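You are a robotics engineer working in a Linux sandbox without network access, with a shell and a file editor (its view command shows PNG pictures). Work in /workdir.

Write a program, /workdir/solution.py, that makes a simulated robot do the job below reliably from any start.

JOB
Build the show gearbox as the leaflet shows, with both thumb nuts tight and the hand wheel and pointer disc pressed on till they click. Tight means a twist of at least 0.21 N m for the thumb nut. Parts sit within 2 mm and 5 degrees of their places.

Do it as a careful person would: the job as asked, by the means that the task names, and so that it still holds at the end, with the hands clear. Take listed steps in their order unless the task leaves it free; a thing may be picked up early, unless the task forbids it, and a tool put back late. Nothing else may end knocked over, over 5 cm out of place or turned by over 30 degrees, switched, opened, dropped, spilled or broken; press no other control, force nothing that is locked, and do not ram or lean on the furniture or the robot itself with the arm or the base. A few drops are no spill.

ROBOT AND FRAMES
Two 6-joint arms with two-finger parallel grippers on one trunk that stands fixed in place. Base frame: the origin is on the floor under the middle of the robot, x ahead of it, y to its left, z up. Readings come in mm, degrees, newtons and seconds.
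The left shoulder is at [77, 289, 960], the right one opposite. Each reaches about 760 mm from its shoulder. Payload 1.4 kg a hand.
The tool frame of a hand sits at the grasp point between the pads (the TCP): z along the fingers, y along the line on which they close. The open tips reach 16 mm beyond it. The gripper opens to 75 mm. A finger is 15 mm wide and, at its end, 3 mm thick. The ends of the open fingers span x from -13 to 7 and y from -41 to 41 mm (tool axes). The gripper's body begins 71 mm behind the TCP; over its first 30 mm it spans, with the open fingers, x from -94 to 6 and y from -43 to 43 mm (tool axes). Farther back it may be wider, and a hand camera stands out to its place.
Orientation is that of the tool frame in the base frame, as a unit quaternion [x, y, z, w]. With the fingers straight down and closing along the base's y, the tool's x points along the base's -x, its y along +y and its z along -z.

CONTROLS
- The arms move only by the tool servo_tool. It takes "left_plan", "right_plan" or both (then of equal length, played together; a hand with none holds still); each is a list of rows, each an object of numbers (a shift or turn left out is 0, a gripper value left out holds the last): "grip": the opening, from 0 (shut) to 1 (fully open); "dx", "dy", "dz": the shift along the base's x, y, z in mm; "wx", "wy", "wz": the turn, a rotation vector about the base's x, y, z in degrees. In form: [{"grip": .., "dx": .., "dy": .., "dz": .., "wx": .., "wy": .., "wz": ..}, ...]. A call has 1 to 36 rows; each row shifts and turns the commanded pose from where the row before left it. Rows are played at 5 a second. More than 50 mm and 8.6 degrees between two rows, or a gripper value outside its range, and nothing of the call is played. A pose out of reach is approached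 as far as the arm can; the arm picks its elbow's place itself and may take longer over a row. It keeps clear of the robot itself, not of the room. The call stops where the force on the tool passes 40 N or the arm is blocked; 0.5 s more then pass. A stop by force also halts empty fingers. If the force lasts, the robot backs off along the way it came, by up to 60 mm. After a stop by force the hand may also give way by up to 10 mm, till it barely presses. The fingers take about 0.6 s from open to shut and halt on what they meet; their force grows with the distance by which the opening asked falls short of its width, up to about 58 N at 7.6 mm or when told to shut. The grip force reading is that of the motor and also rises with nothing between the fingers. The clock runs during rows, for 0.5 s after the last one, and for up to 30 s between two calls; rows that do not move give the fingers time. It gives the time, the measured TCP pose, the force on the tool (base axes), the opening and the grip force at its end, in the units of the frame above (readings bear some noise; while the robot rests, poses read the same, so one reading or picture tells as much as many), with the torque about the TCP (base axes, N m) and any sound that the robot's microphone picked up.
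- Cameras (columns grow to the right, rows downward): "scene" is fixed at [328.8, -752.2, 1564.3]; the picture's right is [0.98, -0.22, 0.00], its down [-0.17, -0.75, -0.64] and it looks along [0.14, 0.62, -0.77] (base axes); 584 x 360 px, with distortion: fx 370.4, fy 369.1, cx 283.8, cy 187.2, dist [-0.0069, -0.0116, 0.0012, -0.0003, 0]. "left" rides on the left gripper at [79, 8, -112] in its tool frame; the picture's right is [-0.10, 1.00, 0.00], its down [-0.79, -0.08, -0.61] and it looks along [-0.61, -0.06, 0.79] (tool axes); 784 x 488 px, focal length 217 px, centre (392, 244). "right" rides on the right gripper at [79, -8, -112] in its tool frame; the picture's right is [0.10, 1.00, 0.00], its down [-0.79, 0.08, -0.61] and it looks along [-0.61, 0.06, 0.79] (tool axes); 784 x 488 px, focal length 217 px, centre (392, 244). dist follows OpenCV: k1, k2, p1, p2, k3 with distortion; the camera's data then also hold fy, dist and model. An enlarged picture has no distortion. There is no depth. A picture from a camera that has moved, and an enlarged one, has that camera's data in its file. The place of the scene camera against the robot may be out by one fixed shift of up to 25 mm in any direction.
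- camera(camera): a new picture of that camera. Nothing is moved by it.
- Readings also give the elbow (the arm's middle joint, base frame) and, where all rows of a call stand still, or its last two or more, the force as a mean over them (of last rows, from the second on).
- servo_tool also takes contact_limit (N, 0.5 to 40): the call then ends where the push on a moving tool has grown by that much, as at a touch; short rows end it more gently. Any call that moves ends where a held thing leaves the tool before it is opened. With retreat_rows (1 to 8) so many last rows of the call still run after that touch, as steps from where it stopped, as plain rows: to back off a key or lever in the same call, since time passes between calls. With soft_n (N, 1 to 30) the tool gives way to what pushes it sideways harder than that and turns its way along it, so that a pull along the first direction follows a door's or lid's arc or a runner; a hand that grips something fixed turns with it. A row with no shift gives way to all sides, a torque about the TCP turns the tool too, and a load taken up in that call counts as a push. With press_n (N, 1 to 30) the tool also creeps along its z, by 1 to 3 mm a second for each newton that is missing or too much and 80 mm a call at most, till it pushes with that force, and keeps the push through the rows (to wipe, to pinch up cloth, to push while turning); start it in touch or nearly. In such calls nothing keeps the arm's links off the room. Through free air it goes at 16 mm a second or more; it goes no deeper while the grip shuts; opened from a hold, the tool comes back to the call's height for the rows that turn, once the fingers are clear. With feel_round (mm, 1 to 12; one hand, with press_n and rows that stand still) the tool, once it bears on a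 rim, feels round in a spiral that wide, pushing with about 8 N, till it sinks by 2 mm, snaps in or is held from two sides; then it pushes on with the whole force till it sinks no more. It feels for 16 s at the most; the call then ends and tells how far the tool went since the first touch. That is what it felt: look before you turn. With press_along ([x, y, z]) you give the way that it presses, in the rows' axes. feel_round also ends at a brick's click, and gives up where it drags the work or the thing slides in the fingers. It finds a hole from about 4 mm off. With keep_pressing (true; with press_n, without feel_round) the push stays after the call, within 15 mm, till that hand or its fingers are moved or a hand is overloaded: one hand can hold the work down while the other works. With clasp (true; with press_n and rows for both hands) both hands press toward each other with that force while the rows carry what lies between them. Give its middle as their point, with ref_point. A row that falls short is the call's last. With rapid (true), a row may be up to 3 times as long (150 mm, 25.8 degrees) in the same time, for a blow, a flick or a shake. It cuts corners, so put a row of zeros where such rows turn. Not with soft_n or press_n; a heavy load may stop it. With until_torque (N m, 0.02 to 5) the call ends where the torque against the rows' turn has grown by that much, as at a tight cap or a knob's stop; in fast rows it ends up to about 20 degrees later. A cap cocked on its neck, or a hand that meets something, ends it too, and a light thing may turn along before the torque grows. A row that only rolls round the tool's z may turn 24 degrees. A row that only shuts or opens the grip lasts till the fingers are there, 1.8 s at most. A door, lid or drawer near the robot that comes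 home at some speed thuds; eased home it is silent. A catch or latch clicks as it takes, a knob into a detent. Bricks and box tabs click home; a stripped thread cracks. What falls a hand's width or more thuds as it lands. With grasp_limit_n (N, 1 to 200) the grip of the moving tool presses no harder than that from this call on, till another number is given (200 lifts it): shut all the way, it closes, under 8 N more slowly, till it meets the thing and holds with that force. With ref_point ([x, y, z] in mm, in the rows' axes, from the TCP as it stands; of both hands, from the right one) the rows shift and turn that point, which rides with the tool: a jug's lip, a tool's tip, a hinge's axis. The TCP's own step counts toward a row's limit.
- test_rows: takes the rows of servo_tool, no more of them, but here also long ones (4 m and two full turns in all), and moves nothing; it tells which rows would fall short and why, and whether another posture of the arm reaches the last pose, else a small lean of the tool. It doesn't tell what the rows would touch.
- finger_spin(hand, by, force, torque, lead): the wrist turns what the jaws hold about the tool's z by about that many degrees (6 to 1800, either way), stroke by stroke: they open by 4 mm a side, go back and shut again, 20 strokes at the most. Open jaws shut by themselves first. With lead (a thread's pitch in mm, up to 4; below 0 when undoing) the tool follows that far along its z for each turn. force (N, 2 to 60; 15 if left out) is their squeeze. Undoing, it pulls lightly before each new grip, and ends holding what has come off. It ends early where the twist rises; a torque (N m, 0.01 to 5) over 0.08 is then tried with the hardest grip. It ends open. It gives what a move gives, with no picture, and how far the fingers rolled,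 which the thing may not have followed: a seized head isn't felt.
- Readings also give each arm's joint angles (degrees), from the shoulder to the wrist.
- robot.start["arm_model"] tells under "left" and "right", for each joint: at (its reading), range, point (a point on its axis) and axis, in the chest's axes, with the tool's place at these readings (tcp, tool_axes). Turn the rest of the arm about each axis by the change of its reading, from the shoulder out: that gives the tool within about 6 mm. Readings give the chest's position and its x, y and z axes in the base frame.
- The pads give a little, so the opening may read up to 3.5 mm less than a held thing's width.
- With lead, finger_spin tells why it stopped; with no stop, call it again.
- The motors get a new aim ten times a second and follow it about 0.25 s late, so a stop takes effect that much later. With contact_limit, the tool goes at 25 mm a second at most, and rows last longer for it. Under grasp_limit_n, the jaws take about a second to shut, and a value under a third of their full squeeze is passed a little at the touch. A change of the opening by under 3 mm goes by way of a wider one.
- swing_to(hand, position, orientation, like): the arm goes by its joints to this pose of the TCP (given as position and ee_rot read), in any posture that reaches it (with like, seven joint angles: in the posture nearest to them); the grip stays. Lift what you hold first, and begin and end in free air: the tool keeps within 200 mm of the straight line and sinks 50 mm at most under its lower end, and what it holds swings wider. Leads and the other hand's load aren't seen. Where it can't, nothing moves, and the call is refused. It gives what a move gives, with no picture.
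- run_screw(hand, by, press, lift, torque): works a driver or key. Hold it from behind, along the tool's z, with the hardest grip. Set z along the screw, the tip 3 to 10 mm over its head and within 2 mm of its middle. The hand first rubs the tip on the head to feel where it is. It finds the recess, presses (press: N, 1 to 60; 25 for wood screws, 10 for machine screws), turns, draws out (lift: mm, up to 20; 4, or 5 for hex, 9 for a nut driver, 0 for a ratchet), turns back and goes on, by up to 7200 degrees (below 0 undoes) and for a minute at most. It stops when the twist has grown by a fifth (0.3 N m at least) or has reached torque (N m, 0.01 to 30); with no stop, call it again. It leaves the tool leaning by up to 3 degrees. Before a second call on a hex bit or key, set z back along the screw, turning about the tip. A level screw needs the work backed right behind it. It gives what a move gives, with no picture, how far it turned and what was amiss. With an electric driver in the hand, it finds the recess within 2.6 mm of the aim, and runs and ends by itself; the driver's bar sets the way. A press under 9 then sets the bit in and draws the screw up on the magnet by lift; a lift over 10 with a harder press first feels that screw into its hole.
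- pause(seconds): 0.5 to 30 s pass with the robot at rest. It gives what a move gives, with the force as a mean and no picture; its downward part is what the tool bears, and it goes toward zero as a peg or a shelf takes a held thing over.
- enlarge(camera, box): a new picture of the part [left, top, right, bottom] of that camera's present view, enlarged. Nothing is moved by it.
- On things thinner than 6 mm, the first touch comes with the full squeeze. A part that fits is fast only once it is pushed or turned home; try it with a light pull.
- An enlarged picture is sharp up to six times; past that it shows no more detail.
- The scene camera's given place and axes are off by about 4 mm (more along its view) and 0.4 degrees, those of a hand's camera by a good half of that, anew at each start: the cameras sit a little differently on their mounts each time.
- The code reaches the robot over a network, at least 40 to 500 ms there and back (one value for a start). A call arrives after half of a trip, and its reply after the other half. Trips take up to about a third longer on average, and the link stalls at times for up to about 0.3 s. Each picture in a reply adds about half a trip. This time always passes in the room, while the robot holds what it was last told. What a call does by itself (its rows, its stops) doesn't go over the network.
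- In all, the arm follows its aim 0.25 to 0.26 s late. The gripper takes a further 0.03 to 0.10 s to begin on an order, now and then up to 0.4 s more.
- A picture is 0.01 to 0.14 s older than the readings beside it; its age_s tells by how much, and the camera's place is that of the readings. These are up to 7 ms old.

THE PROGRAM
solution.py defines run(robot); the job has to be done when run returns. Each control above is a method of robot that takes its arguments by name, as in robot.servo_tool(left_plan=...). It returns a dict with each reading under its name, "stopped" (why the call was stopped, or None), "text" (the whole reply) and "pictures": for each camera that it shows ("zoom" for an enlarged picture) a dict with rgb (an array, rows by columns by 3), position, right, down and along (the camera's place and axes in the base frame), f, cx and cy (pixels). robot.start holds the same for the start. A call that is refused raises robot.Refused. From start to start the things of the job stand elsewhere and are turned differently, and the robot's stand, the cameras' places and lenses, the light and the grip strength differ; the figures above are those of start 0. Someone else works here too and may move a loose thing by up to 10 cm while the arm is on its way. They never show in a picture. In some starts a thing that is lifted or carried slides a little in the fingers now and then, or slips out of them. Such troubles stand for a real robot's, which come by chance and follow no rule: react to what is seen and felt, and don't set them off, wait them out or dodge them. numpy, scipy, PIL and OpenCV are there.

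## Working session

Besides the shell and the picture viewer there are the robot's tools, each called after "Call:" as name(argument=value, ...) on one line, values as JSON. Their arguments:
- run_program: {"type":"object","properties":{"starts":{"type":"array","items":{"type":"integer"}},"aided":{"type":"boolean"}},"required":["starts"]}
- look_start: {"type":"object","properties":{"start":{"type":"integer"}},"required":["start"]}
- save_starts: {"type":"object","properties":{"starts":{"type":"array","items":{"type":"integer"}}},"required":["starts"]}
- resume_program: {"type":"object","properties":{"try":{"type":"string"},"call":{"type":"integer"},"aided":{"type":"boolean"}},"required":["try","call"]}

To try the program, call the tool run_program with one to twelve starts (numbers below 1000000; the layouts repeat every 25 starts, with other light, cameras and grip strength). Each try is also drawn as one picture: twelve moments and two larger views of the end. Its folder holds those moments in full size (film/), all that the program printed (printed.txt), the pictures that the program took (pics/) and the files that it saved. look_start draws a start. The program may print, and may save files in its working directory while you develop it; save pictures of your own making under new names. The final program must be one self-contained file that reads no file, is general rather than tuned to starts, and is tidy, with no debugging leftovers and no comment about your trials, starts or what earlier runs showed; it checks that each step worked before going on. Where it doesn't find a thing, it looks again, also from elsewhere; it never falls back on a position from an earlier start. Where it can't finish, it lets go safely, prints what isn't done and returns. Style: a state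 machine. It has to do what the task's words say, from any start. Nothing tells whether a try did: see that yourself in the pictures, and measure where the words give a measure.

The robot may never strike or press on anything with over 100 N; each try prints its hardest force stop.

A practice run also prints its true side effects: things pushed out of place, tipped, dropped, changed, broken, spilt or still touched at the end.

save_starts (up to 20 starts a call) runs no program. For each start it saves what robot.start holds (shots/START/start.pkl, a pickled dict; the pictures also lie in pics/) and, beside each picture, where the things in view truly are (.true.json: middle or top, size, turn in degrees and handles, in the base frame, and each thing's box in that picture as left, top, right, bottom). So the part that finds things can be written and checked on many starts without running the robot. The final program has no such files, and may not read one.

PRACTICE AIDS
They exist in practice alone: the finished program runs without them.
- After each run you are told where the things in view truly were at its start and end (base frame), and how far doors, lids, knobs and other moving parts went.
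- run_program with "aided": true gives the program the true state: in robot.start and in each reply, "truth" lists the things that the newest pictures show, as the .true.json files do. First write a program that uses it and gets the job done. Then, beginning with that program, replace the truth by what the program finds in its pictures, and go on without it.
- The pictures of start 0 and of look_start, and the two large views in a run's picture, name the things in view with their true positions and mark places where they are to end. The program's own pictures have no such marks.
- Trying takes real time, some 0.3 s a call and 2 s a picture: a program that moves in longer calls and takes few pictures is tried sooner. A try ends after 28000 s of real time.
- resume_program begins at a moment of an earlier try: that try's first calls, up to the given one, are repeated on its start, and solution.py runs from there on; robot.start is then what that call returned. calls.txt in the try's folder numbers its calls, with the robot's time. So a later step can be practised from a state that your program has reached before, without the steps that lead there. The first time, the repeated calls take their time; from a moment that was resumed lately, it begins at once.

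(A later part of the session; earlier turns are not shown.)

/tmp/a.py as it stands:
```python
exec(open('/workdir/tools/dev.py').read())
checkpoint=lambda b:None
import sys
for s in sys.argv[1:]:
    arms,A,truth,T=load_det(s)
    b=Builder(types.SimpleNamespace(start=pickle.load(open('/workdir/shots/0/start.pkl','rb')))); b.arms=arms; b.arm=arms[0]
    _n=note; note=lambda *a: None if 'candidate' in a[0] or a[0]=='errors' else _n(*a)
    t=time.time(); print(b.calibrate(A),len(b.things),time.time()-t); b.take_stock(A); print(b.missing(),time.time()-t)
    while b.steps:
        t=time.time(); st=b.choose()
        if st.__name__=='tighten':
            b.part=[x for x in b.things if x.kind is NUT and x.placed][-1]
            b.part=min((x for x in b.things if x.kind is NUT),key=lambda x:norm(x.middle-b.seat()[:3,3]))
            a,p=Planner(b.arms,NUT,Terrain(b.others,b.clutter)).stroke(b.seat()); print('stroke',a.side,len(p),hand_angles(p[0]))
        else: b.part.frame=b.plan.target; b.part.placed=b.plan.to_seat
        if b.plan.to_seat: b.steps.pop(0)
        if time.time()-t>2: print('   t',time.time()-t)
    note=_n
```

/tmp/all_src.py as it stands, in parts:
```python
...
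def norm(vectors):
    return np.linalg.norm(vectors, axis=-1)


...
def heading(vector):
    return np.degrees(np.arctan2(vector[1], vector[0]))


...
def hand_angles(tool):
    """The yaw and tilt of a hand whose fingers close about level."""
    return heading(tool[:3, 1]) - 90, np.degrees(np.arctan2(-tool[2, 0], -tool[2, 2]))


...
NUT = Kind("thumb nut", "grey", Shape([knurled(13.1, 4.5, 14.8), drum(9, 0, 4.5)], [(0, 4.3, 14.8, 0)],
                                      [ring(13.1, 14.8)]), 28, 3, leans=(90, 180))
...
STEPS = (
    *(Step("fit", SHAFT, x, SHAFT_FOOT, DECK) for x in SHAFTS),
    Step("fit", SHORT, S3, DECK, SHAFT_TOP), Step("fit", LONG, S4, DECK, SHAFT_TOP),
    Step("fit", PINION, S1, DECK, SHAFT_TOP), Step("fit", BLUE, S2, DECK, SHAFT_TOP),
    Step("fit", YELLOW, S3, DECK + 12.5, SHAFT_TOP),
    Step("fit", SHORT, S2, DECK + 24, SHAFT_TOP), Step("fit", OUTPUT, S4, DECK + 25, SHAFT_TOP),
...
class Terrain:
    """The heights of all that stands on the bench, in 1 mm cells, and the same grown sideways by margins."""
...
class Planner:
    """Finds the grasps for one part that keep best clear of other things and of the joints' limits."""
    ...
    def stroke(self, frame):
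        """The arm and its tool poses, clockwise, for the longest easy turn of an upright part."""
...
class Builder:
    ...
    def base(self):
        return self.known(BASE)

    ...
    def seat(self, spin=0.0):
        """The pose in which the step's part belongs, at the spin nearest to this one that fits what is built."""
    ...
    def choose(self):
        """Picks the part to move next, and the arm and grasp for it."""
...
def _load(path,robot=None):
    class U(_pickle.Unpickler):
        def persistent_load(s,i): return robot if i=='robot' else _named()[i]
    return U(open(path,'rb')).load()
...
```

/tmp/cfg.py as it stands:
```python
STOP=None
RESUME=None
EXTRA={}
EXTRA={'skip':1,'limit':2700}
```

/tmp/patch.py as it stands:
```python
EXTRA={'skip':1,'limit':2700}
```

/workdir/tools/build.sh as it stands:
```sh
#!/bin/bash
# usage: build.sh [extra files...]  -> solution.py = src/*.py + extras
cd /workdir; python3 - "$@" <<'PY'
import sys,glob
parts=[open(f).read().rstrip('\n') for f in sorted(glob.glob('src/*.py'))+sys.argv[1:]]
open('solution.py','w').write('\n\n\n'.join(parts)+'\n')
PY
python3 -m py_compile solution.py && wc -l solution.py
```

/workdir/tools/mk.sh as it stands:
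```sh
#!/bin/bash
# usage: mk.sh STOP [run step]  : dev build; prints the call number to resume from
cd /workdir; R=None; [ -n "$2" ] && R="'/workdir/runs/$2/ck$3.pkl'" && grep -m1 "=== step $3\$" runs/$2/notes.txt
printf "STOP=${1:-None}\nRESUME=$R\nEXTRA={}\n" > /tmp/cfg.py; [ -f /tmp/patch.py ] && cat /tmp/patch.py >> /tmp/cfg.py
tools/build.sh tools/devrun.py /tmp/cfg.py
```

```bash
cd /workdir && export OMP_NUM_THREADS=1 && (timeout 550 python /tmp/a.py 4 5 2>&1 | cut -c1-200 | tail -80)
```

```text
True 19 42.318132162094116
stock bridge plate 0.83; shaft holder 0.90; base 0.77; bush 0.92; hand wheel 0.92; thumb nut 0.94; pillar 0.92; thumb nut 0.90; yellow double gear 0.87; bush 0.89; input pinion 0.81; pointer disc 0.92
[] 45.84326696395874
Traceback (most recent call last):
  File "/tmp/a.py", line 10, in <module>
    t=time.time(); st=b.choose()
                      ~~~~~~~~^^
  File "/tmp/all_src.py", line 1612, in choose
    self.plan, self.part = self.best_plan()
                           ~~~~~~~~~~~~~~^^
  File "/tmp/all_src.py", line 1591, in best_plan
    for plan, part in self.early_fetches():
                      ~~~~~~~~~~~~~~~~~~^^
  File "/tmp/all_src.py", line 1582, in early_fetches
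    if not later.can_pick(part.frame, 16):
           ~~~~~~~~~~~~~~^^^^^^^^^^^^^^^^
  File "/tmp/all_src.py", line 1314, in can_pick
    return any(self.cheapest(arm, tools, 6, 50, bound)[0] < bound for arm, _, tools in self.pickings(source))
  File "/tmp/all_src.py", line 1314, in <genexpr>
    return any(self.cheapest(arm, tools, 6, 50, bound)[0] < bound for arm, _, tools in self.pickings(source))
               ~~~~~~~~~~~~~^^^^^^^^^^^^^^^^^^^^^^^^^^
  File "/tmp/all_src.py", line 1295, in cheapest
    for tool in sorted(filter(arm.may_reach, tools), key=awkwardness):
                ~~~~~~^^^^^^^^^^^^^^^^^^^^^^^^^^^^^^^^^^^^^^^^^^^^^^^
  File "/tmp/all_src.py", line 228, in may_reach
    and all(norm(difference(tool, other)) > 5 for other in self.barred))
                                                           ^^^^^^^^^^^
AttributeError: 'Arm' object has no attribute 'barred'
```

```bash
cd /workdir && cat > tools/plan_ck.py <<'E'
exec(open('/workdir/tools/dev.py').read())
checkpoint=lambda b:None
import sys
for s in sys.argv[1:]:
    n,b=_load(f'/workdir/runs/{s}/ck0.pkl'); b.steps=list(STEPS)
    for a in b.arms: a.barred=[]
    print('#####',s,b.base.middle,heading(b.base.frame[:3,0]))
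    _n=note; note=lambda *a: _n(*a) if (a[-2]>7 or a[-1]) else None
    tot=time.time()
    while b.steps:
        t=time.time(); st=b.choose()
        if st.__name__=='tighten':
            b.part=min((x for x in b.things if x.kind is NUT),key=lambda x:norm(x.middle-b.seat()[:3,3]))
            a,p=Planner(b.arms,NUT,Terrain(b.others,b.clutter)).stroke(b.seat()); print('stroke',a.side,len(p),hand_angles(p[0]))
        elif st.__name__!='approach': print('FAIL',st.__name__); break
        else: b.part.frame=b.plan.target; b.part.placed=b.plan.to_seat
        if b.plan.to_seat: b.steps.pop(0)
        if time.time()-t>4: print('   t',time.time()-t)
    note=_n; print('total',time.time()-tot)
E
export OMP_NUM_THREADS=1; timeout 550 python tools/plan_ck.py 019_start6 2>&1 | cut -c1-200
```

```text
##### 019_start6 [507.59 -98.29 776.32] -90.56362107470001
   t 4.808701276779175
   t 4.759644269943237
   t 5.802340507507324
   t 5.006418228149414
   t 4.640343904495239
plan pillar [ 658.78 -124.55  758.88] right [30. 39.] [64.48 39.09] 7.923970108754603 
stroke left 17 (np.float64(31.088281197803838), np.float64(28.0))
plan thumb nut [667.08 -33.61 746.97] right [50. 48.] [ 6.01 48.08] 10.277041425943287 
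stroke right 17 (np.float64(75.8537202147416), np.float64(12.0))
total 53.86103630065918
```

```bash
cd /workdir && export OMP_NUM_THREADS=1; (timeout 550 python tools/plan_ck.py 019_start0 019_start1 019_start3 019_start4 019_start5 > /tmp/o1.txt 2>&1 &  timeout 550 python tools/plan_ck.py 019_start7 019_start8 019_start9 019_start10 > /tmp/o2.txt 2>&1; wait); cat /tmp/o1.txt /tmp/o2.txt | cut -c1-200
```

```text
##### 019_start0 [ 447.38 -143.49  776.38] -90.47967431052699
   t 5.936856746673584
   t 6.512014865875244
   t 7.179219961166382
   t 6.457379579544067
   t 6.049036979675293
   t 4.532729387283325
   t 4.571974039077759
plan short spacer [695.49 109.44 746.37] left [-20.  44.] [-20.61  43.94] 10.376107498844924 
stroke right 17 (np.float64(-261.7335206741308), np.float64(12.0))
stroke right 17 (np.float64(71.15455190934028), np.float64(12.0))
total 69.31083917617798
##### 019_start1 [ 454.34 -194.04  776.38] -90.58968307787079
plan long spacer [ 247.87 -233.96  752.83] right [ 20. -15.] [-28.88 -14.96] 8.572385016365136 
stroke right 17 (np.float64(-267.5925074686844), np.float64(12.0))
stroke right 17 (np.float64(63.68860449350245), np.float64(12.0))
total 14.997968673706055
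##### 019_start3 [450.44 -45.22 776.38] -90.52349763115208
   t 4.772028684616089
   t 4.17126989364624
   t 4.320542812347412
   t 4.8749072551727295
stroke left 17 (np.float64(32.778943650786076), np.float64(12.0))
stroke right 17 (np.float64(84.63700380025725), np.float64(12.0))
total 58.08777332305908
##### 019_start4 [ 443.48 -139.36  776.43] -89.5854504386315
   t 5.658154487609863
   t 5.288666725158691
   t 5.081374406814575
stroke right 17 (np.float64(-260.93372237075585), np.float64(12.0))
stroke right 17 (np.float64(71.78841824254093), np.float64(12.0))
total 45.61304497718811
##### 019_start5 [ 409.02 -188.37  776.45] -89.50045172247803
   t 5.155219316482544
   t 5.119851350784302
plan long spacer [517.51 187.05 752.48] left [-10.  48.] [-26.5   47.93] 10.967480941138014 
stroke right 17 (np.float64(-263.7681153751763), np.float64(12.000000000000002))
stroke right 17 (np.float64(64.56002559999624), np.float64(12.0))
total 25.07382559776306
##### 019_start7 [449.37 -41.48 776.36] -90.37933933119233
stroke left 17 (np.float64(33.104193586074416), np.float64(12.0))
stroke right 17 (np.float64(85.19227635157117), np.float64(12.0))
total 18.147796392440796
##### 019_start8 [455.52 -43.86 776.48] -90.3935991758699
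   t 7.034646511077881
   t 6.938755750656128
   t 7.172493934631348
   t 8.074158430099487
   t 8.265866041183472
   t 5.788708686828613
   t 4.241131544113159
   t 4.031911611557007
stroke left 17 (np.float64(33.22275724686318), np.float64(12.0))
stroke right 17 (np.float64(84.55893532984274), np.float64(12.0))
total 77.70504760742188
##### 019_start9 [ 446.89 -191.92  776.4 ] -90.12550434368481
   t 4.243715047836304
plan yellow double gear [657.88  13.07 752.  ] left [-30.  44.] [-55.13  43.71] 9.180840464916091 
plan short spacer [559.98  77.75 746.19] right [40. 39.] [25.18 39.06] 7.3575412516797405 
stroke right 17 (np.float64(-266.83057076991554), np.float64(12.0))
stroke right 17 (np.float64(64.01145476835092), np.float64(12.0))
total 39.80926036834717
##### 019_start10 [445.28 -92.12 776.41] -90.31590651730363
   t 4.0266196727752686
   t 4.5715861320495605
   t 4.429129362106323
   t 5.016396999359131
stroke left 17 (np.float64(27.64690018860594), np.float64(20.0))
stroke right 17 (np.float64(78.56854740264257), np.float64(12.0))
total 51.26506304740906
```

```bash
cd /workdir && echo "EXTRA={'limit':6500}" > /tmp/patch.py && tools/mk.sh && python -c "import ast;ast.parse(open('solution.py').read())" && tail -4 solution.py; df -h /workdir | tail -1; du -sh runs
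```

```text
1959 solution.py
STOP=None
RESUME=None
EXTRA={}
EXTRA={'limit':6500}
/dev/vda        252G  5.1G   77G   7% /
3.2G	runs
```

Call:
run_program(starts=[4,6,7,11,12,13,14,15,16,17])

```text
start 4: the program ran to its end; ended at 1775 s after 984 calls; force stops 0; side effects: none; picture: runs/021_start4/film.png
truly, at the start (base frame, mm): steel shaft middle [657.0, 108.0, 774.0], turned -119.0 degrees; steel shaft middle [638.0, 73.0, 774.0], turned -119.0 degrees; steel shaft middle [619.0, 38.0, 774.0], turned -119.0 degrees; steel shaft middle [599.0, 3.0, 774.0], turned -119.0 degrees; input pinion middle [503.0, 264.0, 772.0], turned -81.0 degrees; double gear middle [324.0, -531.0, 752.0], turned 138.0 degrees; double gear middle [464.0, 165.0, 752.0], turned -4.0 degrees; output gear middle [530.0, -358.0, 759.0], turned -104.0 degrees; short spacer middle [317.0, 154.0, 746.0], turned 67.0 degrees; short spacer middle [490.0, 100.0, 746.0], turned 94.0 degrees; long spacer middle [653.0, -143.0, 752.0], turned -96.0 degrees; bridge plate middle [292.0, -88.0, 755.0], turned -95.0 degrees; pillar middle [294.0, -377.0, 759.0], turned -46.0 degrees; flanged bush middle [311.0, -325.0, 747.0], turned -149.0 degrees; pillar middle [322.0, -249.0, 759.0], turned 159.0 degrees; flanged bush middle [377.0, -139.0, 747.0], turned -12.0 degrees
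truly, at the end (base frame, mm): steel shaft middle [454.0, -120.0, 774.0], turned -150.0 degrees; steel shaft middle [454.0, -200.0, 774.0], turned -134.0 degrees; steel shaft middle [454.0, -160.0, 774.0], turned -136.0 degrees; input pinion middle [454.0, -80.0, 788.0], turned -127.0 degrees; double gear middle [454.0, -120.0, 768.0], turned -104.0 degrees; double gear middle [455.0, -160.0, 781.0], turned -31.0 degrees; output gear middle [454.0, -200.0, 800.0], turned -104.0 degrees; short spacer middle [454.0, -120.0, 787.0], turned 78.0 degrees; long spacer middle [454.0, -200.0, 768.0], turned -97.0 degrees; bridge plate middle [454.0, -140.0, 797.0], turned -90.0 degrees; pillar middle [455.0, -32.0, 775.0], turned 42.0 degrees; flanged bush middle [454.0, -200.0, 801.0], turned -104.0 degrees; pillar middle [454.0, -248.0, 775.0], turned 79.0 degrees; flanged bush middle [454.0, -80.0, 801.0], turned 3.0 degrees; thumb nut middle [454.0, -248.0, 807.0], turned 44.0 degrees; thumb nut middle [455.0, -32.0, 807.0], turned 18.0 degrees
blue double gear: not where it was
The gearbox is built.
steps done 22 real 4237 cpu 139 MB 297

start 6: the program ran to its end; ended at 1313 s after 895 calls; force stops 0; side effects: none; picture: runs/021_start6/film.png
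truly, at the start (base frame, mm): steel shaft middle [507.0, 193.0, 774.0], turned -72.0 degrees; steel shaft middle [520.0, 155.0, 774.0], turned -72.0 degrees; steel shaft middle [532.0, 117.0, 774.0], turned -72.0 degrees; steel shaft middle [544.0, 79.0, 774.0], turned -72.0 degrees; input pinion middle [367.0, 83.0, 772.0], turned 107.0 degrees; double gear middle [371.0, -476.0, 752.0], turned -46.0 degrees; double gear middle [377.0, 294.0, 752.0], turned -1.0 degrees; output gear middle [627.0, -316.0, 759.0], turned -100.0 degrees; short spacer middle [346.0, 156.0, 746.0], turned 142.0 degrees; short spacer middle [452.0, 146.0, 746.0], turned 151.0 degrees; long spacer middle [601.0, -90.0, 752.0], turned 147.0 degrees; bridge plate middle [357.0, -87.0, 755.0], turned -102.0 degrees; pillar middle [431.0, -168.0, 759.0], turned -77.0 degrees; flanged bush middle [404.0, -404.0, 747.0], turned 78.0 degrees; pillar middle [656.0, -114.0, 759.0], turned 66.0 degrees; flanged bush middle [551.0, -405.0, 747.0], turned 15.0 degrees
truly, at the end (base frame, mm): steel shaft middle [505.0, -70.0, 774.0], turned -103.0 degrees; steel shaft middle [505.0, -110.0, 774.0], turned -90.0 degrees; input pinion middle [505.0, -30.0, 788.0], turned 84.0 degrees; double gear middle [505.0, -70.0, 768.0], turned 60.0 degrees; double gear middle [505.0, -110.0, 781.0], turned -48.0 degrees; output gear middle [505.0, -150.0, 800.0], turned -79.0 degrees; short spacer middle [505.0, -110.0, 762.0], turned 98.0 degrees; short spacer middle [505.0, -70.0, 787.0], turned 138.0 degrees; long spacer middle [505.0, -150.0, 768.0], turned 144.0 degrees; bridge plate middle [504.0, -90.0, 797.0], turned -90.0 degrees; pillar middle [505.0, 18.0, 775.0], turned -79.0 degrees; flanged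 bush middle [504.0, -150.0, 801.0], turned 123.0 degrees; pillar middle [504.0, -198.0, 775.0], turned 108.0 degrees; flanged bush middle [505.0, -30.0, 801.0], turned 56.0 degrees; thumb nut middle [504.0, -198.0, 807.0], turned 152.0 degrees; thumb nut middle [505.0, 18.0, 807.0], turned -68.0 degrees
The gearbox is built.
steps done 22 real 3637 cpu 136 MB 296

start 7: the program ran to its end; ended at 1478 s after 930 calls; force stops 0; side effects: none; picture: runs/021_start7/film.png
truly, at the start (base frame, mm): steel shaft middle [535.0, 289.0, 774.0], turned -96.0 degrees; steel shaft middle [531.0, 249.0, 774.0], turned -96.0 degrees; steel shaft middle [527.0, 209.0, 774.0], turned -96.0 degrees; steel shaft middle [523.0, 169.0, 774.0], turned -96.0 degrees; input pinion middle [346.0, 195.0, 772.0], turned 78.0 degrees; double gear middle [352.0, -198.0, 752.0], turned -172.0 degrees; double gear middle [376.0, 281.0, 752.0], turned 86.0 degrees; output gear middle [305.0, -314.0, 759.0], turned 95.0 degrees; short spacer middle [427.0, 113.0, 746.0], turned -84.0 degrees; short spacer middle [420.0, 358.0, 746.0], turned 63.0 degrees; long spacer middle [414.0, 174.0, 752.0], turned -22.0 degrees; bridge plate middle [363.0, -13.0, 755.0], turned -87.0 degrees; pillar middle [412.0, -315.0, 759.0], turned 166.0 degrees; flanged bush middle [256.0, -155.0, 747.0], turned 144.0 degrees; pillar middle [571.0, -258.0, 759.0], turned -65.0 degrees; flanged bush middle [319.0, -428.0, 747.0], turned 86.0 degrees
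truly, at the end (base frame, mm): steel shaft middle [455.0, -60.0, 774.0], turned -131.0 degrees; input pinion middle [455.0, 20.0, 788.0], turned 63.0 degrees; double gear middle [454.0, -20.0, 768.0], turned -103.0 degrees; double gear middle [455.0, -60.0, 781.0], turned 37.0 degrees; output gear middle [455.0, -100.0, 800.0], turned 66.0 degrees; short spacer middle [455.0, -60.0, 762.0], turned -85.0 degrees; short spacer middle [454.0, -20.0, 787.0], turned 5.0 degrees; long spacer middle [455.0, -100.0, 768.0], turned -69.0 degrees; bridge plate middle [454.0, -40.0, 797.0], turned -90.0 degrees; pillar middle [454.0, -148.0, 775.0], turned -106.0 degrees; flanged bush middle [455.0, 20.0, 801.0], turned -179.0 degrees; pillar middle [455.0, 68.0, 775.0], turned -18.0 degrees; flanged bush middle [455.0, -100.0, 801.0], turned 149.0 degrees; thumb nut middle [455.0, 68.0, 807.0], turned 136.0 degrees; thumb nut middle [455.0, -148.0, 807.0], turned -126.0 degrees; hand wheel middle [455.0, 20.0, 830.0], turned 14.0 degrees
thumb nut: the hand doesn't get there
The gearbox is built.
steps done 22 real 4116 cpu 99 MB 295

start 11: the program ran to its end; ended at 1310 s after 881 calls; force stops 0; side effects: none; picture: runs/021_start11/film.png
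truly, at the start (base frame, mm): steel shaft middle [530.0, 230.0, 774.0], turned -90.0 degrees; steel shaft middle [530.0, 190.0, 774.0], turned -90.0 degrees; steel shaft middle [530.0, 150.0, 774.0], turned -90.0 degrees; steel shaft middle [530.0, 110.0, 774.0], turned -90.0 degrees; input pinion middle [554.0, 39.0, 772.0], turned 50.0 degrees; double gear middle [362.0, -406.0, 752.0], turned -125.0 degrees; double gear middle [381.0, 251.0, 752.0], turned 104.0 degrees; output gear middle [391.0, -310.0, 759.0], turned 27.0 degrees; short spacer middle [625.0, 264.0, 746.0], turned -137.0 degrees; short spacer middle [300.0, 170.0, 746.0], turned 177.0 degrees; long spacer middle [599.0, 142.0, 752.0], turned -137.0 degrees; bridge plate middle [302.0, -50.0, 755.0], turned -91.0 degrees; pillar middle [584.0, -128.0, 759.0], turned 93.0 degrees; flanged bush middle [371.0, -33.0, 747.0], turned -122.0 degrees; pillar middle [557.0, -329.0, 759.0], turned -118.0 degrees; flanged bush middle [555.0, -59.0, 747.0], turned 21.0 degrees
truly, at the end (base frame, mm): steel shaft middle [455.0, -110.0, 774.0], turned -122.0 degrees; steel shaft middle [455.0, -70.0, 774.0], turned -124.0 degrees; input pinion middle [455.0, -30.0, 788.0], turned 32.0 degrees; double gear middle [455.0, -70.0, 768.0], turned -35.0 degrees; double gear middle [455.0, -110.0, 781.0], turned 54.0 degrees; output gear middle [455.0, -150.0, 800.0], turned 58.0 degrees; short spacer middle [455.0, -70.0, 787.0], turned -155.0 degrees; long spacer middle [455.0, -150.0, 768.0], turned -149.0 degrees; bridge plate middle [455.0, -90.0, 797.0], turned -90.0 degrees; pillar middle [455.0, 18.0, 775.0], turned 80.0 degrees; flanged bush middle [455.0, -150.0, 801.0], turned -152.0 degrees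; pillar middle [455.0, -198.0, 775.0], turned -29.0 degrees; flanged bush middle [455.0, -29.0, 801.0], turned 35.0 degrees; thumb nut middle [455.0, 18.0, 807.0], turned 111.0 degrees; thumb nut middle [455.0, -198.0, 807.0], turned 90.0 degrees; hand wheel middle [455.0, -30.0, 830.0], turned 165.0 degrees
The gearbox is built.
steps done 22 real 3678 cpu 142 MB 299

start 12: the program ran to its end; ended at 1381 s after 919 calls; force stops 0; side effects: none; picture: runs/021_start12/film.png
truly, at the start (base frame, mm): steel shaft middle [490.0, 219.0, 774.0], turned -109.0 degrees; steel shaft middle [477.0, 182.0, 774.0], turned -109.0 degrees; steel shaft middle [464.0, 144.0, 774.0], turned -109.0 degrees; steel shaft middle [451.0, 106.0, 774.0], turned -109.0 degrees; input pinion middle [417.0, -21.0, 772.0], turned 167.0 degrees; double gear middle [378.0, -303.0, 752.0], turned -2.0 degrees; double gear middle [348.0, 238.0, 752.0], turned -129.0 degrees; output gear middle [368.0, -416.0, 759.0], turned 154.0 degrees; short spacer middle [561.0, 107.0, 746.0], turned -40.0 degrees; short spacer middle [475.0, 321.0, 746.0], turned -135.0 degrees; long spacer middle [311.0, 117.0, 752.0], turned 111.0 degrees; bridge plate middle [343.0, -61.0, 755.0], turned -80.0 degrees; pillar middle [545.0, -461.0, 759.0], turned -122.0 degrees; flanged bush middle [606.0, -263.0, 747.0], turned -178.0 degrees; pillar middle [458.0, -396.0, 759.0], turned 78.0 degrees; flanged bush middle [633.0, -81.0, 747.0], turned 90.0 degrees
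truly, at the end (base frame, mm): steel shaft middle [505.0, -70.0, 774.0], turned -137.0 degrees; steel shaft middle [505.0, -110.0, 774.0], turned -135.0 degrees; input pinion middle [504.0, -30.0, 788.0], turned 165.0 degrees; double gear middle [505.0, -70.0, 768.0], turned 84.0 degrees; double gear middle [505.0, -110.0, 781.0], turned 179.0 degrees; output gear middle [505.0, -150.0, 800.0], turned -179.0 degrees; short spacer middle [505.0, -70.0, 787.0], turned -42.0 degrees; short spacer middle [505.0, -110.0, 762.0], turned -164.0 degrees; long spacer middle [505.0, -150.0, 768.0], turned 70.0 degrees; bridge plate middle [505.0, -90.0, 797.0], turned -90.0 degrees; pillar middle [504.0, -198.0, 775.0], turned -21.0 degrees; flanged bush middle [505.0, -150.0, 801.0], turned -165.0 degrees; pillar middle [505.0, 18.0, 775.0], turned 136.0 degrees; flanged bush middle [505.0, -30.0, 801.0], turned 75.0 degrees; thumb nut middle [505.0, -198.0, 807.0], turned 70.0 degrees; thumb nut middle [505.0, 18.0, 807.0], turned 8.0 degrees
The gearbox is built.
steps done 22 real 3819 cpu 139 MB 297

start 13: the program ran to its end; ended at 1552 s after 950 calls; force stops 0; side effects: none; picture: runs/021_start13/film.png
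truly, at the start (base frame, mm): steel shaft middle [435.0, 309.0, 774.0], turned -92.0 degrees; steel shaft middle [434.0, 269.0, 774.0], turned -92.0 degrees; steel shaft middle [432.0, 229.0, 774.0], turned -92.0 degrees; steel shaft middle [431.0, 189.0, 774.0], turned -92.0 degrees; input pinion middle [336.0, 288.0, 772.0], turned -35.0 degrees; double gear middle [431.0, -253.0, 752.0], turned 144.0 degrees; double gear middle [525.0, -51.0, 752.0], turned -145.0 degrees; output gear middle [318.0, -285.0, 759.0], turned 57.0 degrees; short spacer middle [323.0, 166.0, 746.0], turned 10.0 degrees; short spacer middle [254.0, 374.0, 746.0], turned 18.0 degrees; long spacer middle [272.0, 315.0, 752.0], turned -46.0 degrees; bridge plate middle [243.0, -21.0, 755.0], turned -78.0 degrees; pillar middle [589.0, -368.0, 759.0], turned 120.0 degrees; flanged bush middle [324.0, -6.0, 747.0], turned 120.0 degrees; pillar middle [308.0, -391.0, 759.0], turned 46.0 degrees; flanged bush middle [256.0, -389.0, 747.0], turned 25.0 degrees
truly, at the end (base frame, mm): steel shaft middle [404.0, -60.0, 774.0], turned -135.0 degrees; steel shaft middle [404.0, -20.0, 774.0], turned -121.0 degrees; input pinion middle [405.0, 19.0, 788.0], turned -77.0 degrees; double gear middle [404.0, -20.0, 768.0], turned -132.0 degrees; double gear middle [404.0, -60.0, 781.0], turned -120.0 degrees; output gear middle [404.0, -100.0, 800.0], turned 97.0 degrees; long spacer middle [404.0, -100.0, 768.0], turned -89.0 degrees; bridge plate middle [404.0, -40.0, 797.0], turned -90.0 degrees; pillar middle [404.0, -148.0, 775.0], turned -137.0 degrees; flanged bush middle [405.0, 20.0, 801.0], turned 122.0 degrees; pillar middle [405.0, 68.0, 775.0], turned 139.0 degrees; flanged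 bush middle [404.0, -100.0, 801.0], turned 102.0 degrees; thumb nut middle [404.0, -148.0, 807.0], turned 11.0 degrees; thumb nut middle [405.0, 68.0, 807.0], turned -71.0 degrees; hand wheel middle [405.0, 20.0, 830.0], turned -106.0 degrees; pointer disc middle [404.0, -100.0, 819.0], turned -143.0 degrees
long spacer: the hand doesn't get there
bush: not where it was
The gearbox is built.
steps done 22 real 4126 cpu 107 MB 295

start 14: the program ran to its end; ended at 1641 s after 996 calls; force stops 0; side effects: none; picture: runs/021_start14/film.png
truly, at the start (base frame, mm): steel shaft middle [540.0, 207.0, 774.0], turned -93.0 degrees; steel shaft middle [538.0, 167.0, 774.0], turned -93.0 degrees; steel shaft middle [536.0, 127.0, 774.0], turned -93.0 degrees; steel shaft middle [533.0, 87.0, 774.0], turned -93.0 degrees; input pinion middle [436.0, 46.0, 772.0], turned 10.0 degrees; double gear middle [535.0, -336.0, 752.0], turned -18.0 degrees; double gear middle [396.0, 152.0, 752.0], turned -165.0 degrees; output gear middle [468.0, -508.0, 759.0], turned -51.0 degrees; short spacer middle [471.0, 157.0, 746.0], turned 2.0 degrees; short spacer middle [445.0, 226.0, 746.0], turned 91.0 degrees; long spacer middle [346.0, 91.0, 752.0], turned -112.0 degrees; bridge plate middle [328.0, -109.0, 755.0], turned -84.0 degrees; pillar middle [375.0, -275.0, 759.0], turned -67.0 degrees; flanged bush middle [622.0, -50.0, 747.0], turned 152.0 degrees; pillar middle [608.0, -160.0, 759.0], turned -109.0 degrees; flanged bush middle [564.0, -496.0, 747.0], turned 47.0 degrees
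truly, at the end (base frame, mm): steel shaft middle [454.0, -160.0, 774.0], turned -134.0 degrees; steel shaft middle [454.0, -120.0, 774.0], turned -134.0 degrees; input pinion middle [455.0, -80.0, 788.0], turned -1.0 degrees; double gear middle [455.0, -120.0, 768.0], turned 69.0 degrees; double gear middle [455.0, -160.0, 781.0], turned 171.0 degrees; output gear middle [455.0, -200.0, 800.0], turned 48.0 degrees; short spacer middle [454.0, -120.0, 787.0], turned 19.0 degrees; long spacer middle [455.0, -200.0, 768.0], turned -143.0 degrees; bridge plate middle [454.0, -140.0, 797.0], turned -90.0 degrees; pillar middle [454.0, -32.0, 775.0], turned -37.0 degrees; flanged bush middle [455.0, -80.0, 801.0], turned 138.0 degrees; pillar middle [454.0, -248.0, 775.0], turned -23.0 degrees; flanged bush middle [455.0, -200.0, 801.0], turned 78.0 degrees; thumb nut middle [454.0, -248.0, 807.0], turned 10.0 degrees; thumb nut middle [454.0, -32.0, 807.0], turned -126.0 degrees; hand wheel middle [455.0, -80.0, 830.0], turned 30.0 degrees
short spacer: not where it was
The gearbox is built.
steps done 22 real 4054 cpu 164 MB 297

start 15: the program ran to its end; ended at 1496 s after 1007 calls; force stops 0; side effects: none; picture: runs/021_start15/film.png
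truly, at the start (base frame, mm): steel shaft middle [603.0, 149.0, 774.0], turned -111.0 degrees; steel shaft middle [589.0, 112.0, 774.0], turned -111.0 degrees; steel shaft middle [575.0, 74.0, 774.0], turned -111.0 degrees; steel shaft middle [560.0, 37.0, 774.0], turned -111.0 degrees; input pinion middle [627.0, 221.0, 772.0], turned 85.0 degrees; double gear middle [497.0, -329.0, 752.0], turned -103.0 degrees; double gear middle [300.0, 175.0, 752.0], turned -128.0 degrees; output gear middle [426.0, -428.0, 759.0], turned -100.0 degrees; short spacer middle [368.0, 262.0, 746.0], turned 35.0 degrees; short spacer middle [394.0, 194.0, 746.0], turned -141.0 degrees; long spacer middle [431.0, 200.0, 752.0], turned 80.0 degrees; bridge plate middle [285.0, -78.0, 755.0], turned -87.0 degrees; pillar middle [424.0, -256.0, 759.0], turned -9.0 degrees; flanged bush middle [562.0, -107.0, 747.0], turned -36.0 degrees; pillar middle [404.0, -361.0, 759.0], turned -13.0 degrees; flanged bush middle [333.0, -484.0, 747.0], turned 69.0 degrees
truly, at the end (base frame, mm): steel shaft middle [454.0, -110.0, 774.0], turned -128.0 degrees; steel shaft middle [454.0, -70.0, 774.0], turned -135.0 degrees; input pinion middle [455.0, -30.0, 788.0], turned 51.0 degrees; double gear middle [454.0, -70.0, 768.0], turned -27.0 degrees; double gear middle [454.0, -110.0, 781.0], turned -173.0 degrees; output gear middle [455.0, -151.0, 800.0], turned -47.0 degrees; short spacer middle [454.0, -70.0, 787.0], turned -13.0 degrees; short spacer middle [454.0, -110.0, 762.0], turned -156.0 degrees; long spacer middle [454.0, -150.0, 768.0], turned 22.0 degrees; bridge plate middle [454.0, -90.0, 797.0], turned -90.0 degrees; pillar middle [455.0, 18.0, 775.0], turned 4.0 degrees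; flanged bush middle [454.0, -150.0, 801.0], turned -40.0 degrees; pillar middle [454.0, -198.0, 775.0], turned 89.0 degrees; flanged bush middle [455.0, -30.0, 801.0], turned 132.0 degrees; thumb nut middle [453.0, -198.0, 807.0], turned 151.0 degrees; thumb nut middle [455.0, 18.0, 807.0], turned 53.0 degrees
pillar: not where it was
The gearbox is built.
steps done 22 real 4096 cpu 153 MB 295

start 16: the program ran to its end; ended at 1820 s after 828 calls; force stops 0; side effects: none; picture: runs/021_start16/film.png
truly, at the start (base frame, mm): steel shaft middle [561.0, 236.0, 774.0], turned -97.0 degrees; steel shaft middle [556.0, 196.0, 774.0], turned -97.0 degrees; steel shaft middle [551.0, 157.0, 774.0], turned -97.0 degrees; steel shaft middle [546.0, 117.0, 774.0], turned -97.0 degrees; input pinion middle [385.0, 135.0, 772.0], turned 106.0 degrees; double gear middle [430.0, -307.0, 752.0], turned 178.0 degrees; double gear middle [319.0, 218.0, 752.0], turned 68.0 degrees; output gear middle [451.0, -409.0, 759.0], turned -83.0 degrees; short spacer middle [414.0, 264.0, 746.0], turned -27.0 degrees; short spacer middle [644.0, 364.0, 746.0], turned 14.0 degrees; long spacer middle [346.0, 314.0, 752.0], turned 21.0 degrees; bridge plate middle [300.0, -35.0, 755.0], turned -86.0 degrees; pillar middle [545.0, -98.0, 759.0], turned -112.0 degrees; flanged bush middle [332.0, -219.0, 747.0], turned -128.0 degrees; pillar middle [650.0, -252.0, 759.0], turned 126.0 degrees; flanged bush middle [405.0, -229.0, 747.0], turned 138.0 degrees
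truly, at the end (base frame, mm): steel shaft middle [455.0, -100.0, 774.0], turned -135.0 degrees; steel shaft middle [455.0, -60.0, 774.0], turned -130.0 degrees; steel shaft middle [455.0, -20.0, 774.0], turned -122.0 degrees; input pinion middle [455.0, 21.0, 788.0], turned 96.0 degrees; double gear middle [455.0, -20.0, 768.0], turned -99.0 degrees; double gear middle [455.0, -60.0, 781.0], turned 0.0 degrees; output gear middle [451.0, -409.0, 759.0], turned -83.0 degrees; short spacer middle [455.0, -60.0, 762.0], turned -77.0 degrees; short spacer middle [525.0, -51.0, 748.0], turned -134.0 degrees; long spacer middle [455.0, -100.0, 768.0], turned -22.0 degrees; bridge plate middle [300.0, -35.0, 755.0], turned -86.0 degrees; pillar middle [545.0, -98.0, 759.0], turned -112.0 degrees; flanged bush middle [332.0, -219.0, 747.0], turned -128.0 degrees; pillar middle [650.0, -252.0, 759.0], turned 126.0 degrees; flanged bush middle [405.0, -229.0, 747.0], turned 138.0 degrees; thumb nut middle [365.0, -22.0, 747.0], turned -159.0 degrees
yellow double gear: not where it was
short spacer: not at its place
short spacer: no grasp reaches it
short spacer: no grasp reaches it
short spacer: no grasp reaches it
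short spacer: no grasp reaches it
short spacer: no grasp reaches it
short spacer: no grasp reaches it
short spacer: no grasp reaches it
short spacer: no grasp reaches it
Not done: fit the short spacer, fit the output gear, fit the pillar, fit the pillar, fit the bridge plate, fit the bush, fit the bush, fit the thumb nut, tighten the thumb nut, fit the thumb nut, tighten the thumb nut, press on the hand wheel, press on the pointer disc.
steps done 9 real 2375 cpu 188 MB 294

start 17: the program ran to its end; ended at 1373 s after 887 calls; force stops 0; side effects: none; picture: runs/021_start17/film.png
truly, at the start (base frame, mm): steel shaft middle [477.0, 215.0, 774.0], turned -72.0 degrees; steel shaft middle [489.0, 177.0, 774.0], turned -72.0 degrees; steel shaft middle [502.0, 139.0, 774.0], turned -72.0 degrees; steel shaft middle [514.0, 101.0, 774.0], turned -72.0 degrees; input pinion middle [591.0, 192.0, 772.0], turned 13.0 degrees; double gear middle [554.0, -344.0, 752.0], turned -178.0 degrees; double gear middle [384.0, 166.0, 752.0], turned 172.0 degrees; output gear middle [381.0, -416.0, 759.0], turned 135.0 degrees; short spacer middle [312.0, 179.0, 746.0], turned -69.0 degrees; short spacer middle [386.0, 89.0, 746.0], turned 2.0 degrees; long spacer middle [526.0, 297.0, 752.0], turned 153.0 degrees; bridge plate middle [315.0, -97.0, 755.0], turned -88.0 degrees; pillar middle [307.0, -413.0, 759.0], turned -89.0 degrees; flanged bush middle [535.0, -102.0, 747.0], turned -89.0 degrees; pillar middle [266.0, -256.0, 759.0], turned -87.0 degrees; flanged bush middle [484.0, -509.0, 747.0], turned 147.0 degrees
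truly, at the end (base frame, mm): steel shaft middle [454.0, -110.0, 774.0], turned -102.0 degrees; steel shaft middle [455.0, -70.0, 774.0], turned -90.0 degrees; input pinion middle [455.0, -30.0, 788.0], turned -15.0 degrees; double gear middle [455.0, -70.0, 768.0], turned -95.0 degrees; double gear middle [454.0, -110.0, 781.0], turned 151.0 degrees; output gear middle [454.0, -150.0, 800.0], turned -164.0 degrees; short spacer middle [454.0, -110.0, 762.0], turned -30.0 degrees; long spacer middle [454.0, -150.0, 768.0], turned 123.0 degrees; bridge plate middle [454.0, -90.0, 797.0], turned -90.0 degrees; pillar middle [455.0, 18.0, 775.0], turned -13.0 degrees; flanged bush middle [455.0, -30.0, 801.0], turned -76.0 degrees; pillar middle [454.0, -198.0, 775.0], turned -42.0 degrees; flanged bush middle [454.0, -150.0, 801.0], turned 166.0 degrees; thumb nut middle [454.0, -198.0, 807.0], turned 141.0 degrees; thumb nut middle [455.0, 18.0, 807.0], turned 135.0 degrees; hand wheel middle [455.0, -30.0, 830.0], turned 147.0 degrees
The gearbox is built.
steps done 22 real 3690 cpu 136 MB 300
```

```bash
cd /workdir; cat tools/w.sh tools/n.sh tools/stats.py; grep -n "=== step\|SETBACK" runs/021_start16/notes.txt | head -40
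```

```text
#!/bin/bash
# usage: w.sh run from to [exclude] : notes between two call numbers
/workdir/tools/n.sh $1 "${4:-candidate}" | awk -v a=$2 -v b=$3 '$1>=a && $1<=b' | cut -c1-${W:-170}
#!/bin/bash
# usage: n.sh run [grep -v patterns] : compact notes
r=$1; shift; grep -v -E -e '-- ' ${1:+-e "$1"} /workdir/runs/$r/notes.txt | sed 's/^\[\([0-9]*\) [0-9]*s\]/\1/; s/  */ /g; s/\[ /[/g; s/ \]/]/g' | cut -c1-220
import sys,re,glob,numpy as np
np.set_printoptions(precision=2,suppress=True,linewidth=200)
num=lambda s:[float(x) for x in re.findall(r'-?\d+\.?\d*(?:e-?\d+)?',s)]
S={}
for f in sorted(sum((glob.glob(f'/workdir/runs/{r}*/notes.txt') for r in sys.argv[1:]),[])):
    run=f.split('/')[-2]; kind=None
    for l in open(f):
        m=re.match(r'\[(\d+) \d+s\] +(.*)',l)
        if not m: continue
        n,t=m.groups()
        if t.startswith('plan'): kind=t[5:t.index('[')].strip()
        for key in('hover','in hand','verify','grasp','register'):
            if t.startswith(key):
                v=num(t); S.setdefault((key,kind),[]).append(v)
                odd={'hover':lambda:max(map(abs,v[:3]))>2 or v[6]<.62,'in hand':lambda:max(map(abs,v[:5]))>1.6 or v[6]<.62 or v[13]>v[6]+.04,'verify':lambda:max(map(abs,v[:3]))>1.2 or v[6]<.62,'grasp':lambda:max(map(abs,v[5:8]))>1.8,'register':lambda:max(map(abs,v[:3]))>2 or v[6]<.45}[key]()
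                if odd: print(run,n,kind,re.sub(' +',' ',t)[:120])
for kind in dict.fromkeys(k for _,k in S):
    print(f'{kind:20s}',*(f'{key} {np.min([v[6] for v in S[key,kind]]):.2f}/{np.median([v[6] for v in S[key,kind]]):.2f}' for key in('hover','in hand','verify') if (key,kind) in S),'open',np.percentile([v[0] for v in S['grasp',kind]],[0,50,100]),'vz',np.percentile([v[2] for v in S.get(('verify',kind),[[0]*3])],[0,50,100]))
34:[59 381s] === step 0
69:[87 468s] === step 1
105:[117 526s] === step 2
136:[141 571s] === step 3
167:[166 626s] === step 4
203:[195 691s] === step 5
245:[231 764s] === step 6
290:[268 856s] === step 7
328:[300 932s] === step 8
332:[304 946s] SETBACK yellow double gear not where it was
339:[355 1066s] === step 8
374:[383 1157s] === step 9
424:[426 1369s] SETBACK short spacer not at its place
430:[478 1489s] === step 9
431:[478 1495s] SETBACK short spacer no grasp reaches it
436:[528 1618s] === step 9
437:[528 1624s] SETBACK short spacer no grasp reaches it
442:[578 1741s] === step 9
443:[578 1748s] SETBACK short spacer no grasp reaches it
448:[628 1870s] === step 9
449:[628 1876s] SETBACK short spacer no grasp reaches it
454:[678 1997s] === step 9
455:[678 2003s] SETBACK short spacer no grasp reaches it
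460:[728 2123s] === step 9
461:[728 2129s] SETBACK short spacer no grasp reaches it
466:[778 2244s] === step 9
467:[778 2250s] SETBACK short spacer no grasp reaches it
472:[828 2369s] === step 9
473:[828 2375s] SETBACK short spacer no grasp reaches it
476:[828 2375s] === step 9
```

```bash
cd /workdir && awk '/=== step 9/{f=1} f{print; n++} n>60{exit}' runs/021_start16/notes.txt | cut -c1-260
```

```text
[383 1157s] === step 9
[383 1159s] plan short spacer [636.66 374.53 746.23] left [ 0. 28.] [-12.16  28.06] 5.78 
[383 1159s] -- approach
[386 1167s] hover [ 1.07  0.45  0.31 -0.01  0.06 -0.11] 0.73
[386 1167s] -- grasp
[387 1169s]    home [-2.38 -1.69  9.17] [ 0.28 -0.12 -0.12] [-2.92 -0.64  0.45]
[388 1170s]    home [0.62 0.08 4.25] [ 0.13  0.18 -0.25] [-4.8 -0.1  0.6]
[389 1171s]    home [0.52 0.62 1.62] [ 0.07  0.19 -0.21] [-1.3  0.2  0. ]
[390 1172s]    home [-0.66  0.57 -1.2 ] [-0.15 -0.17  0.12] [-5.9 -0.5 -0.3]
[391 1174s] grasp 14.9 57.2 [1.65 0.22 0.46] [ 1.73 -0.09 -0.58 -0.06  0.34 -0.05]
[391 1174s] -- carry
[393 1184s] carried 14.6 [ 0.76 -0.4   1.04] [ 0.39  2.23 34.03]
[393 1184s] -- align
[396 1191s] register left [ 0.34  1.64 -0.34] [ 0.14 -0.1   0.18] 0.65
[396 1191s] register right [0.54 0.19 1.41] [ 0.02  0.05 -0.16] 0.81
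[396 1191s] in hand [-0.5   0.15  0.69 -0.01  0.27 -0.04] 0.78 slid [-1.73 -0.28 11.    2.71 23.53  0.5 ] 0.86
[396 1191s] -- insert
[396 1191s]    home [-1.72  0.24 18.87] [ -2.56 -23.59  -0.77] [ 0.76 -0.4   1.04]
[397 1197s]    home [ 1.13 -1.35  7.82] [-0.61 -6.99 -0.63] [ 1.5 -1.7  0.6]
[398 1202s]    home [ 1.2  -0.64  7.92] [ 0.27 -1.77 -0.17] [ 0.9 -1.5  0.1]
[399 1208s]    home [ 0.67 -1.38  7.12] [ 0.01 -0.33 -0.06] [-1.6  1.9  2.4]
[400 1213s]    home [ 1.8  -1.06  7.13] [0.16 0.56 0.13] [-1.1  0.1  3.9]
[401 1218s] down [ 2.26 -1.11 33.34] [-0.4 -0.5  4.7] [-1.62  0.77 -5.27]
[402 1224s] down [ 3.26 -1.96 32.53] [-2.5  1.5  6. ] [ -4.04   2.28 -10.14]
[402 1224s] lowered 32.53 23.0
[404 1235s]    home [ 1.93 -0.8  -2.04] [ 0.63  0.98 -0.35] [-0.4 -1.   1.1]
[405 1242s]    home [-3.09  2.41 -1.92] [-0.34 -0.54  0.1 ] [-0.5 -0.5 -2.1]
[406 1243s]    home [-0.43 -0.72  1.21] [-0.15 -0.28  0.31] [ 1.1  0.  -1.7]
[407 1247s] down [ 0.88 -3.13 34.25] [-0.1  0.6  2.1] [-1.37  1.68 -2.2 ]
[408 1255s] down [ 2.71 -3.58 33.88] [-0.6 -0.4  3.2] [-3.72  4.02 -7.58]
[408 1255s] lowered 33.88 23.0
[409 1261s]    home [ 4.67 -3.5  -3.11] [ 1.11  1.37 -0.45] [-0.6  1.   1.8]
[410 1268s]    home [ 0.92 -1.07 -2.63] [0.37 0.29 0.01] [-0.3 -0.7 -1.1]
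[411 1273s]    home [-1.47  1.44 -1.79] [-0.26 -0.35  0.07] [-0.8  0.8 -0.3]
[412 1278s]    home [0.35 0.2  0.75] [-0.32 -0.09 -0.16] [-0.1  0.1 -0.8]
[413 1280s] down [ 0.37 -0.78 34.72] [-1.6  0.7  1. ] [-0.32  0.17 -1.54]
[414 1285s] down [ 2.64 -3.2  33.98] [0.6 0.6 1.9] [-2.86  2.7  -6.64]
[415 1290s] down [ 3.68 -2.35 33.6 ] [-0.4 -1.3  3.2] [ -5.91   4.04 -12.21]
[415 1290s] lowered 33.6 23.0
[417 1324s]   ! servo_tool STOP the left tool went since the first touch: [11.4, -3.3, -6.1] | stopped in row 3 (left hand): it sank and bears again, or is held from two sides; the commanded pose is now the measured one
[417 1324s] felt [ 22.72 -12.67   6.5 ] [-1.55  1.17  5.54]
[418 1329s] down [ 22.11 -11.71   1.63] [ 0.5 -0.3  1.9] [ 0.57 -0.98 -0.13]
[419 1335s] down [ 23.15 -12.77   0.04] [-1.7  2.3  3.7] [-0.17 -0.51 -3.83]
[420 1343s] down [ 25.   -13.28  -1.04] [-2.2  2.5  4.4] [-2.28 -0.01 -7.85]
[420 1343s] lowered -1.04 23.0
[420 1343s] -- release
[423 1364s] -- verify
[426 1369s] register left [-0.9   0.76  0.  ] [ 0.   -0.    0.06] 0.63
[426 1369s] register right [ 1.06 -0.04  1.41] [ 0.02  0.05 -0.14] 0.79
[426 1369s] verify [-0.1  -0.1  13.93  0.05 -0.37 -0.39] 0.33
[426 1369s] SETBACK short spacer not at its place
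[426 1369s] -- survey
[478 1487s] stock bridge plate 0.80; shaft holder 0.95; base 0.70; bush 0.95; bush 0.94; hand wheel 0.91; thumb nut 0.88; thumb nut 0.89; output gear 0.80; pillar 0.90; pointer disc 0.84; pillar 0.90; bridge rest 0.68;
[478 1489s]   candidate short spacer [524.28 -43.34 746.27] 90.02 1.08
[478 1489s] found bridge plate [298. -31. 755.] 1.25; shaft holder [549. 185. 751.] 1.23; bush [ 333. -214.  747.] 1.29; bush [ 406. -223.  747.] 1.29; hand wheel [ 610. -369.  760.] 1.27; thumb nut [ 601. -265.  747.] 1.24; thumb nut [363. -17. 748.] 1.23; ou
[478 1489s] -- choose
[478 1489s] === step 9
[478 1495s] SETBACK short spacer no grasp reaches it
[478 1495s] -- survey
[528 1617s] stock bridge plate 0.87; shaft holder 0.95; base 0.73; bush 0.93; bush 0.93; hand wheel 0.93; thumb nut 0.86; thumb nut 0.91; output gear 0.83; pillar 0.94; pointer disc 0.88; pillar 0.80; bridge rest 0.72; short spacer 0.85;
[528 1617s] found bridge plate [298. -31. 755.] 1.25; shaft holder [549. 185. 751.] 1.23; bush [ 333. -214.  747.] 1.29; bush [ 406. -223.  747.] 1.29; hand wheel [ 610. -369.  760.] 1.27; thumb nut [ 601. -265.  747.] 1.24; thumb nut [363. -17. 748.] 1.23; ou
```

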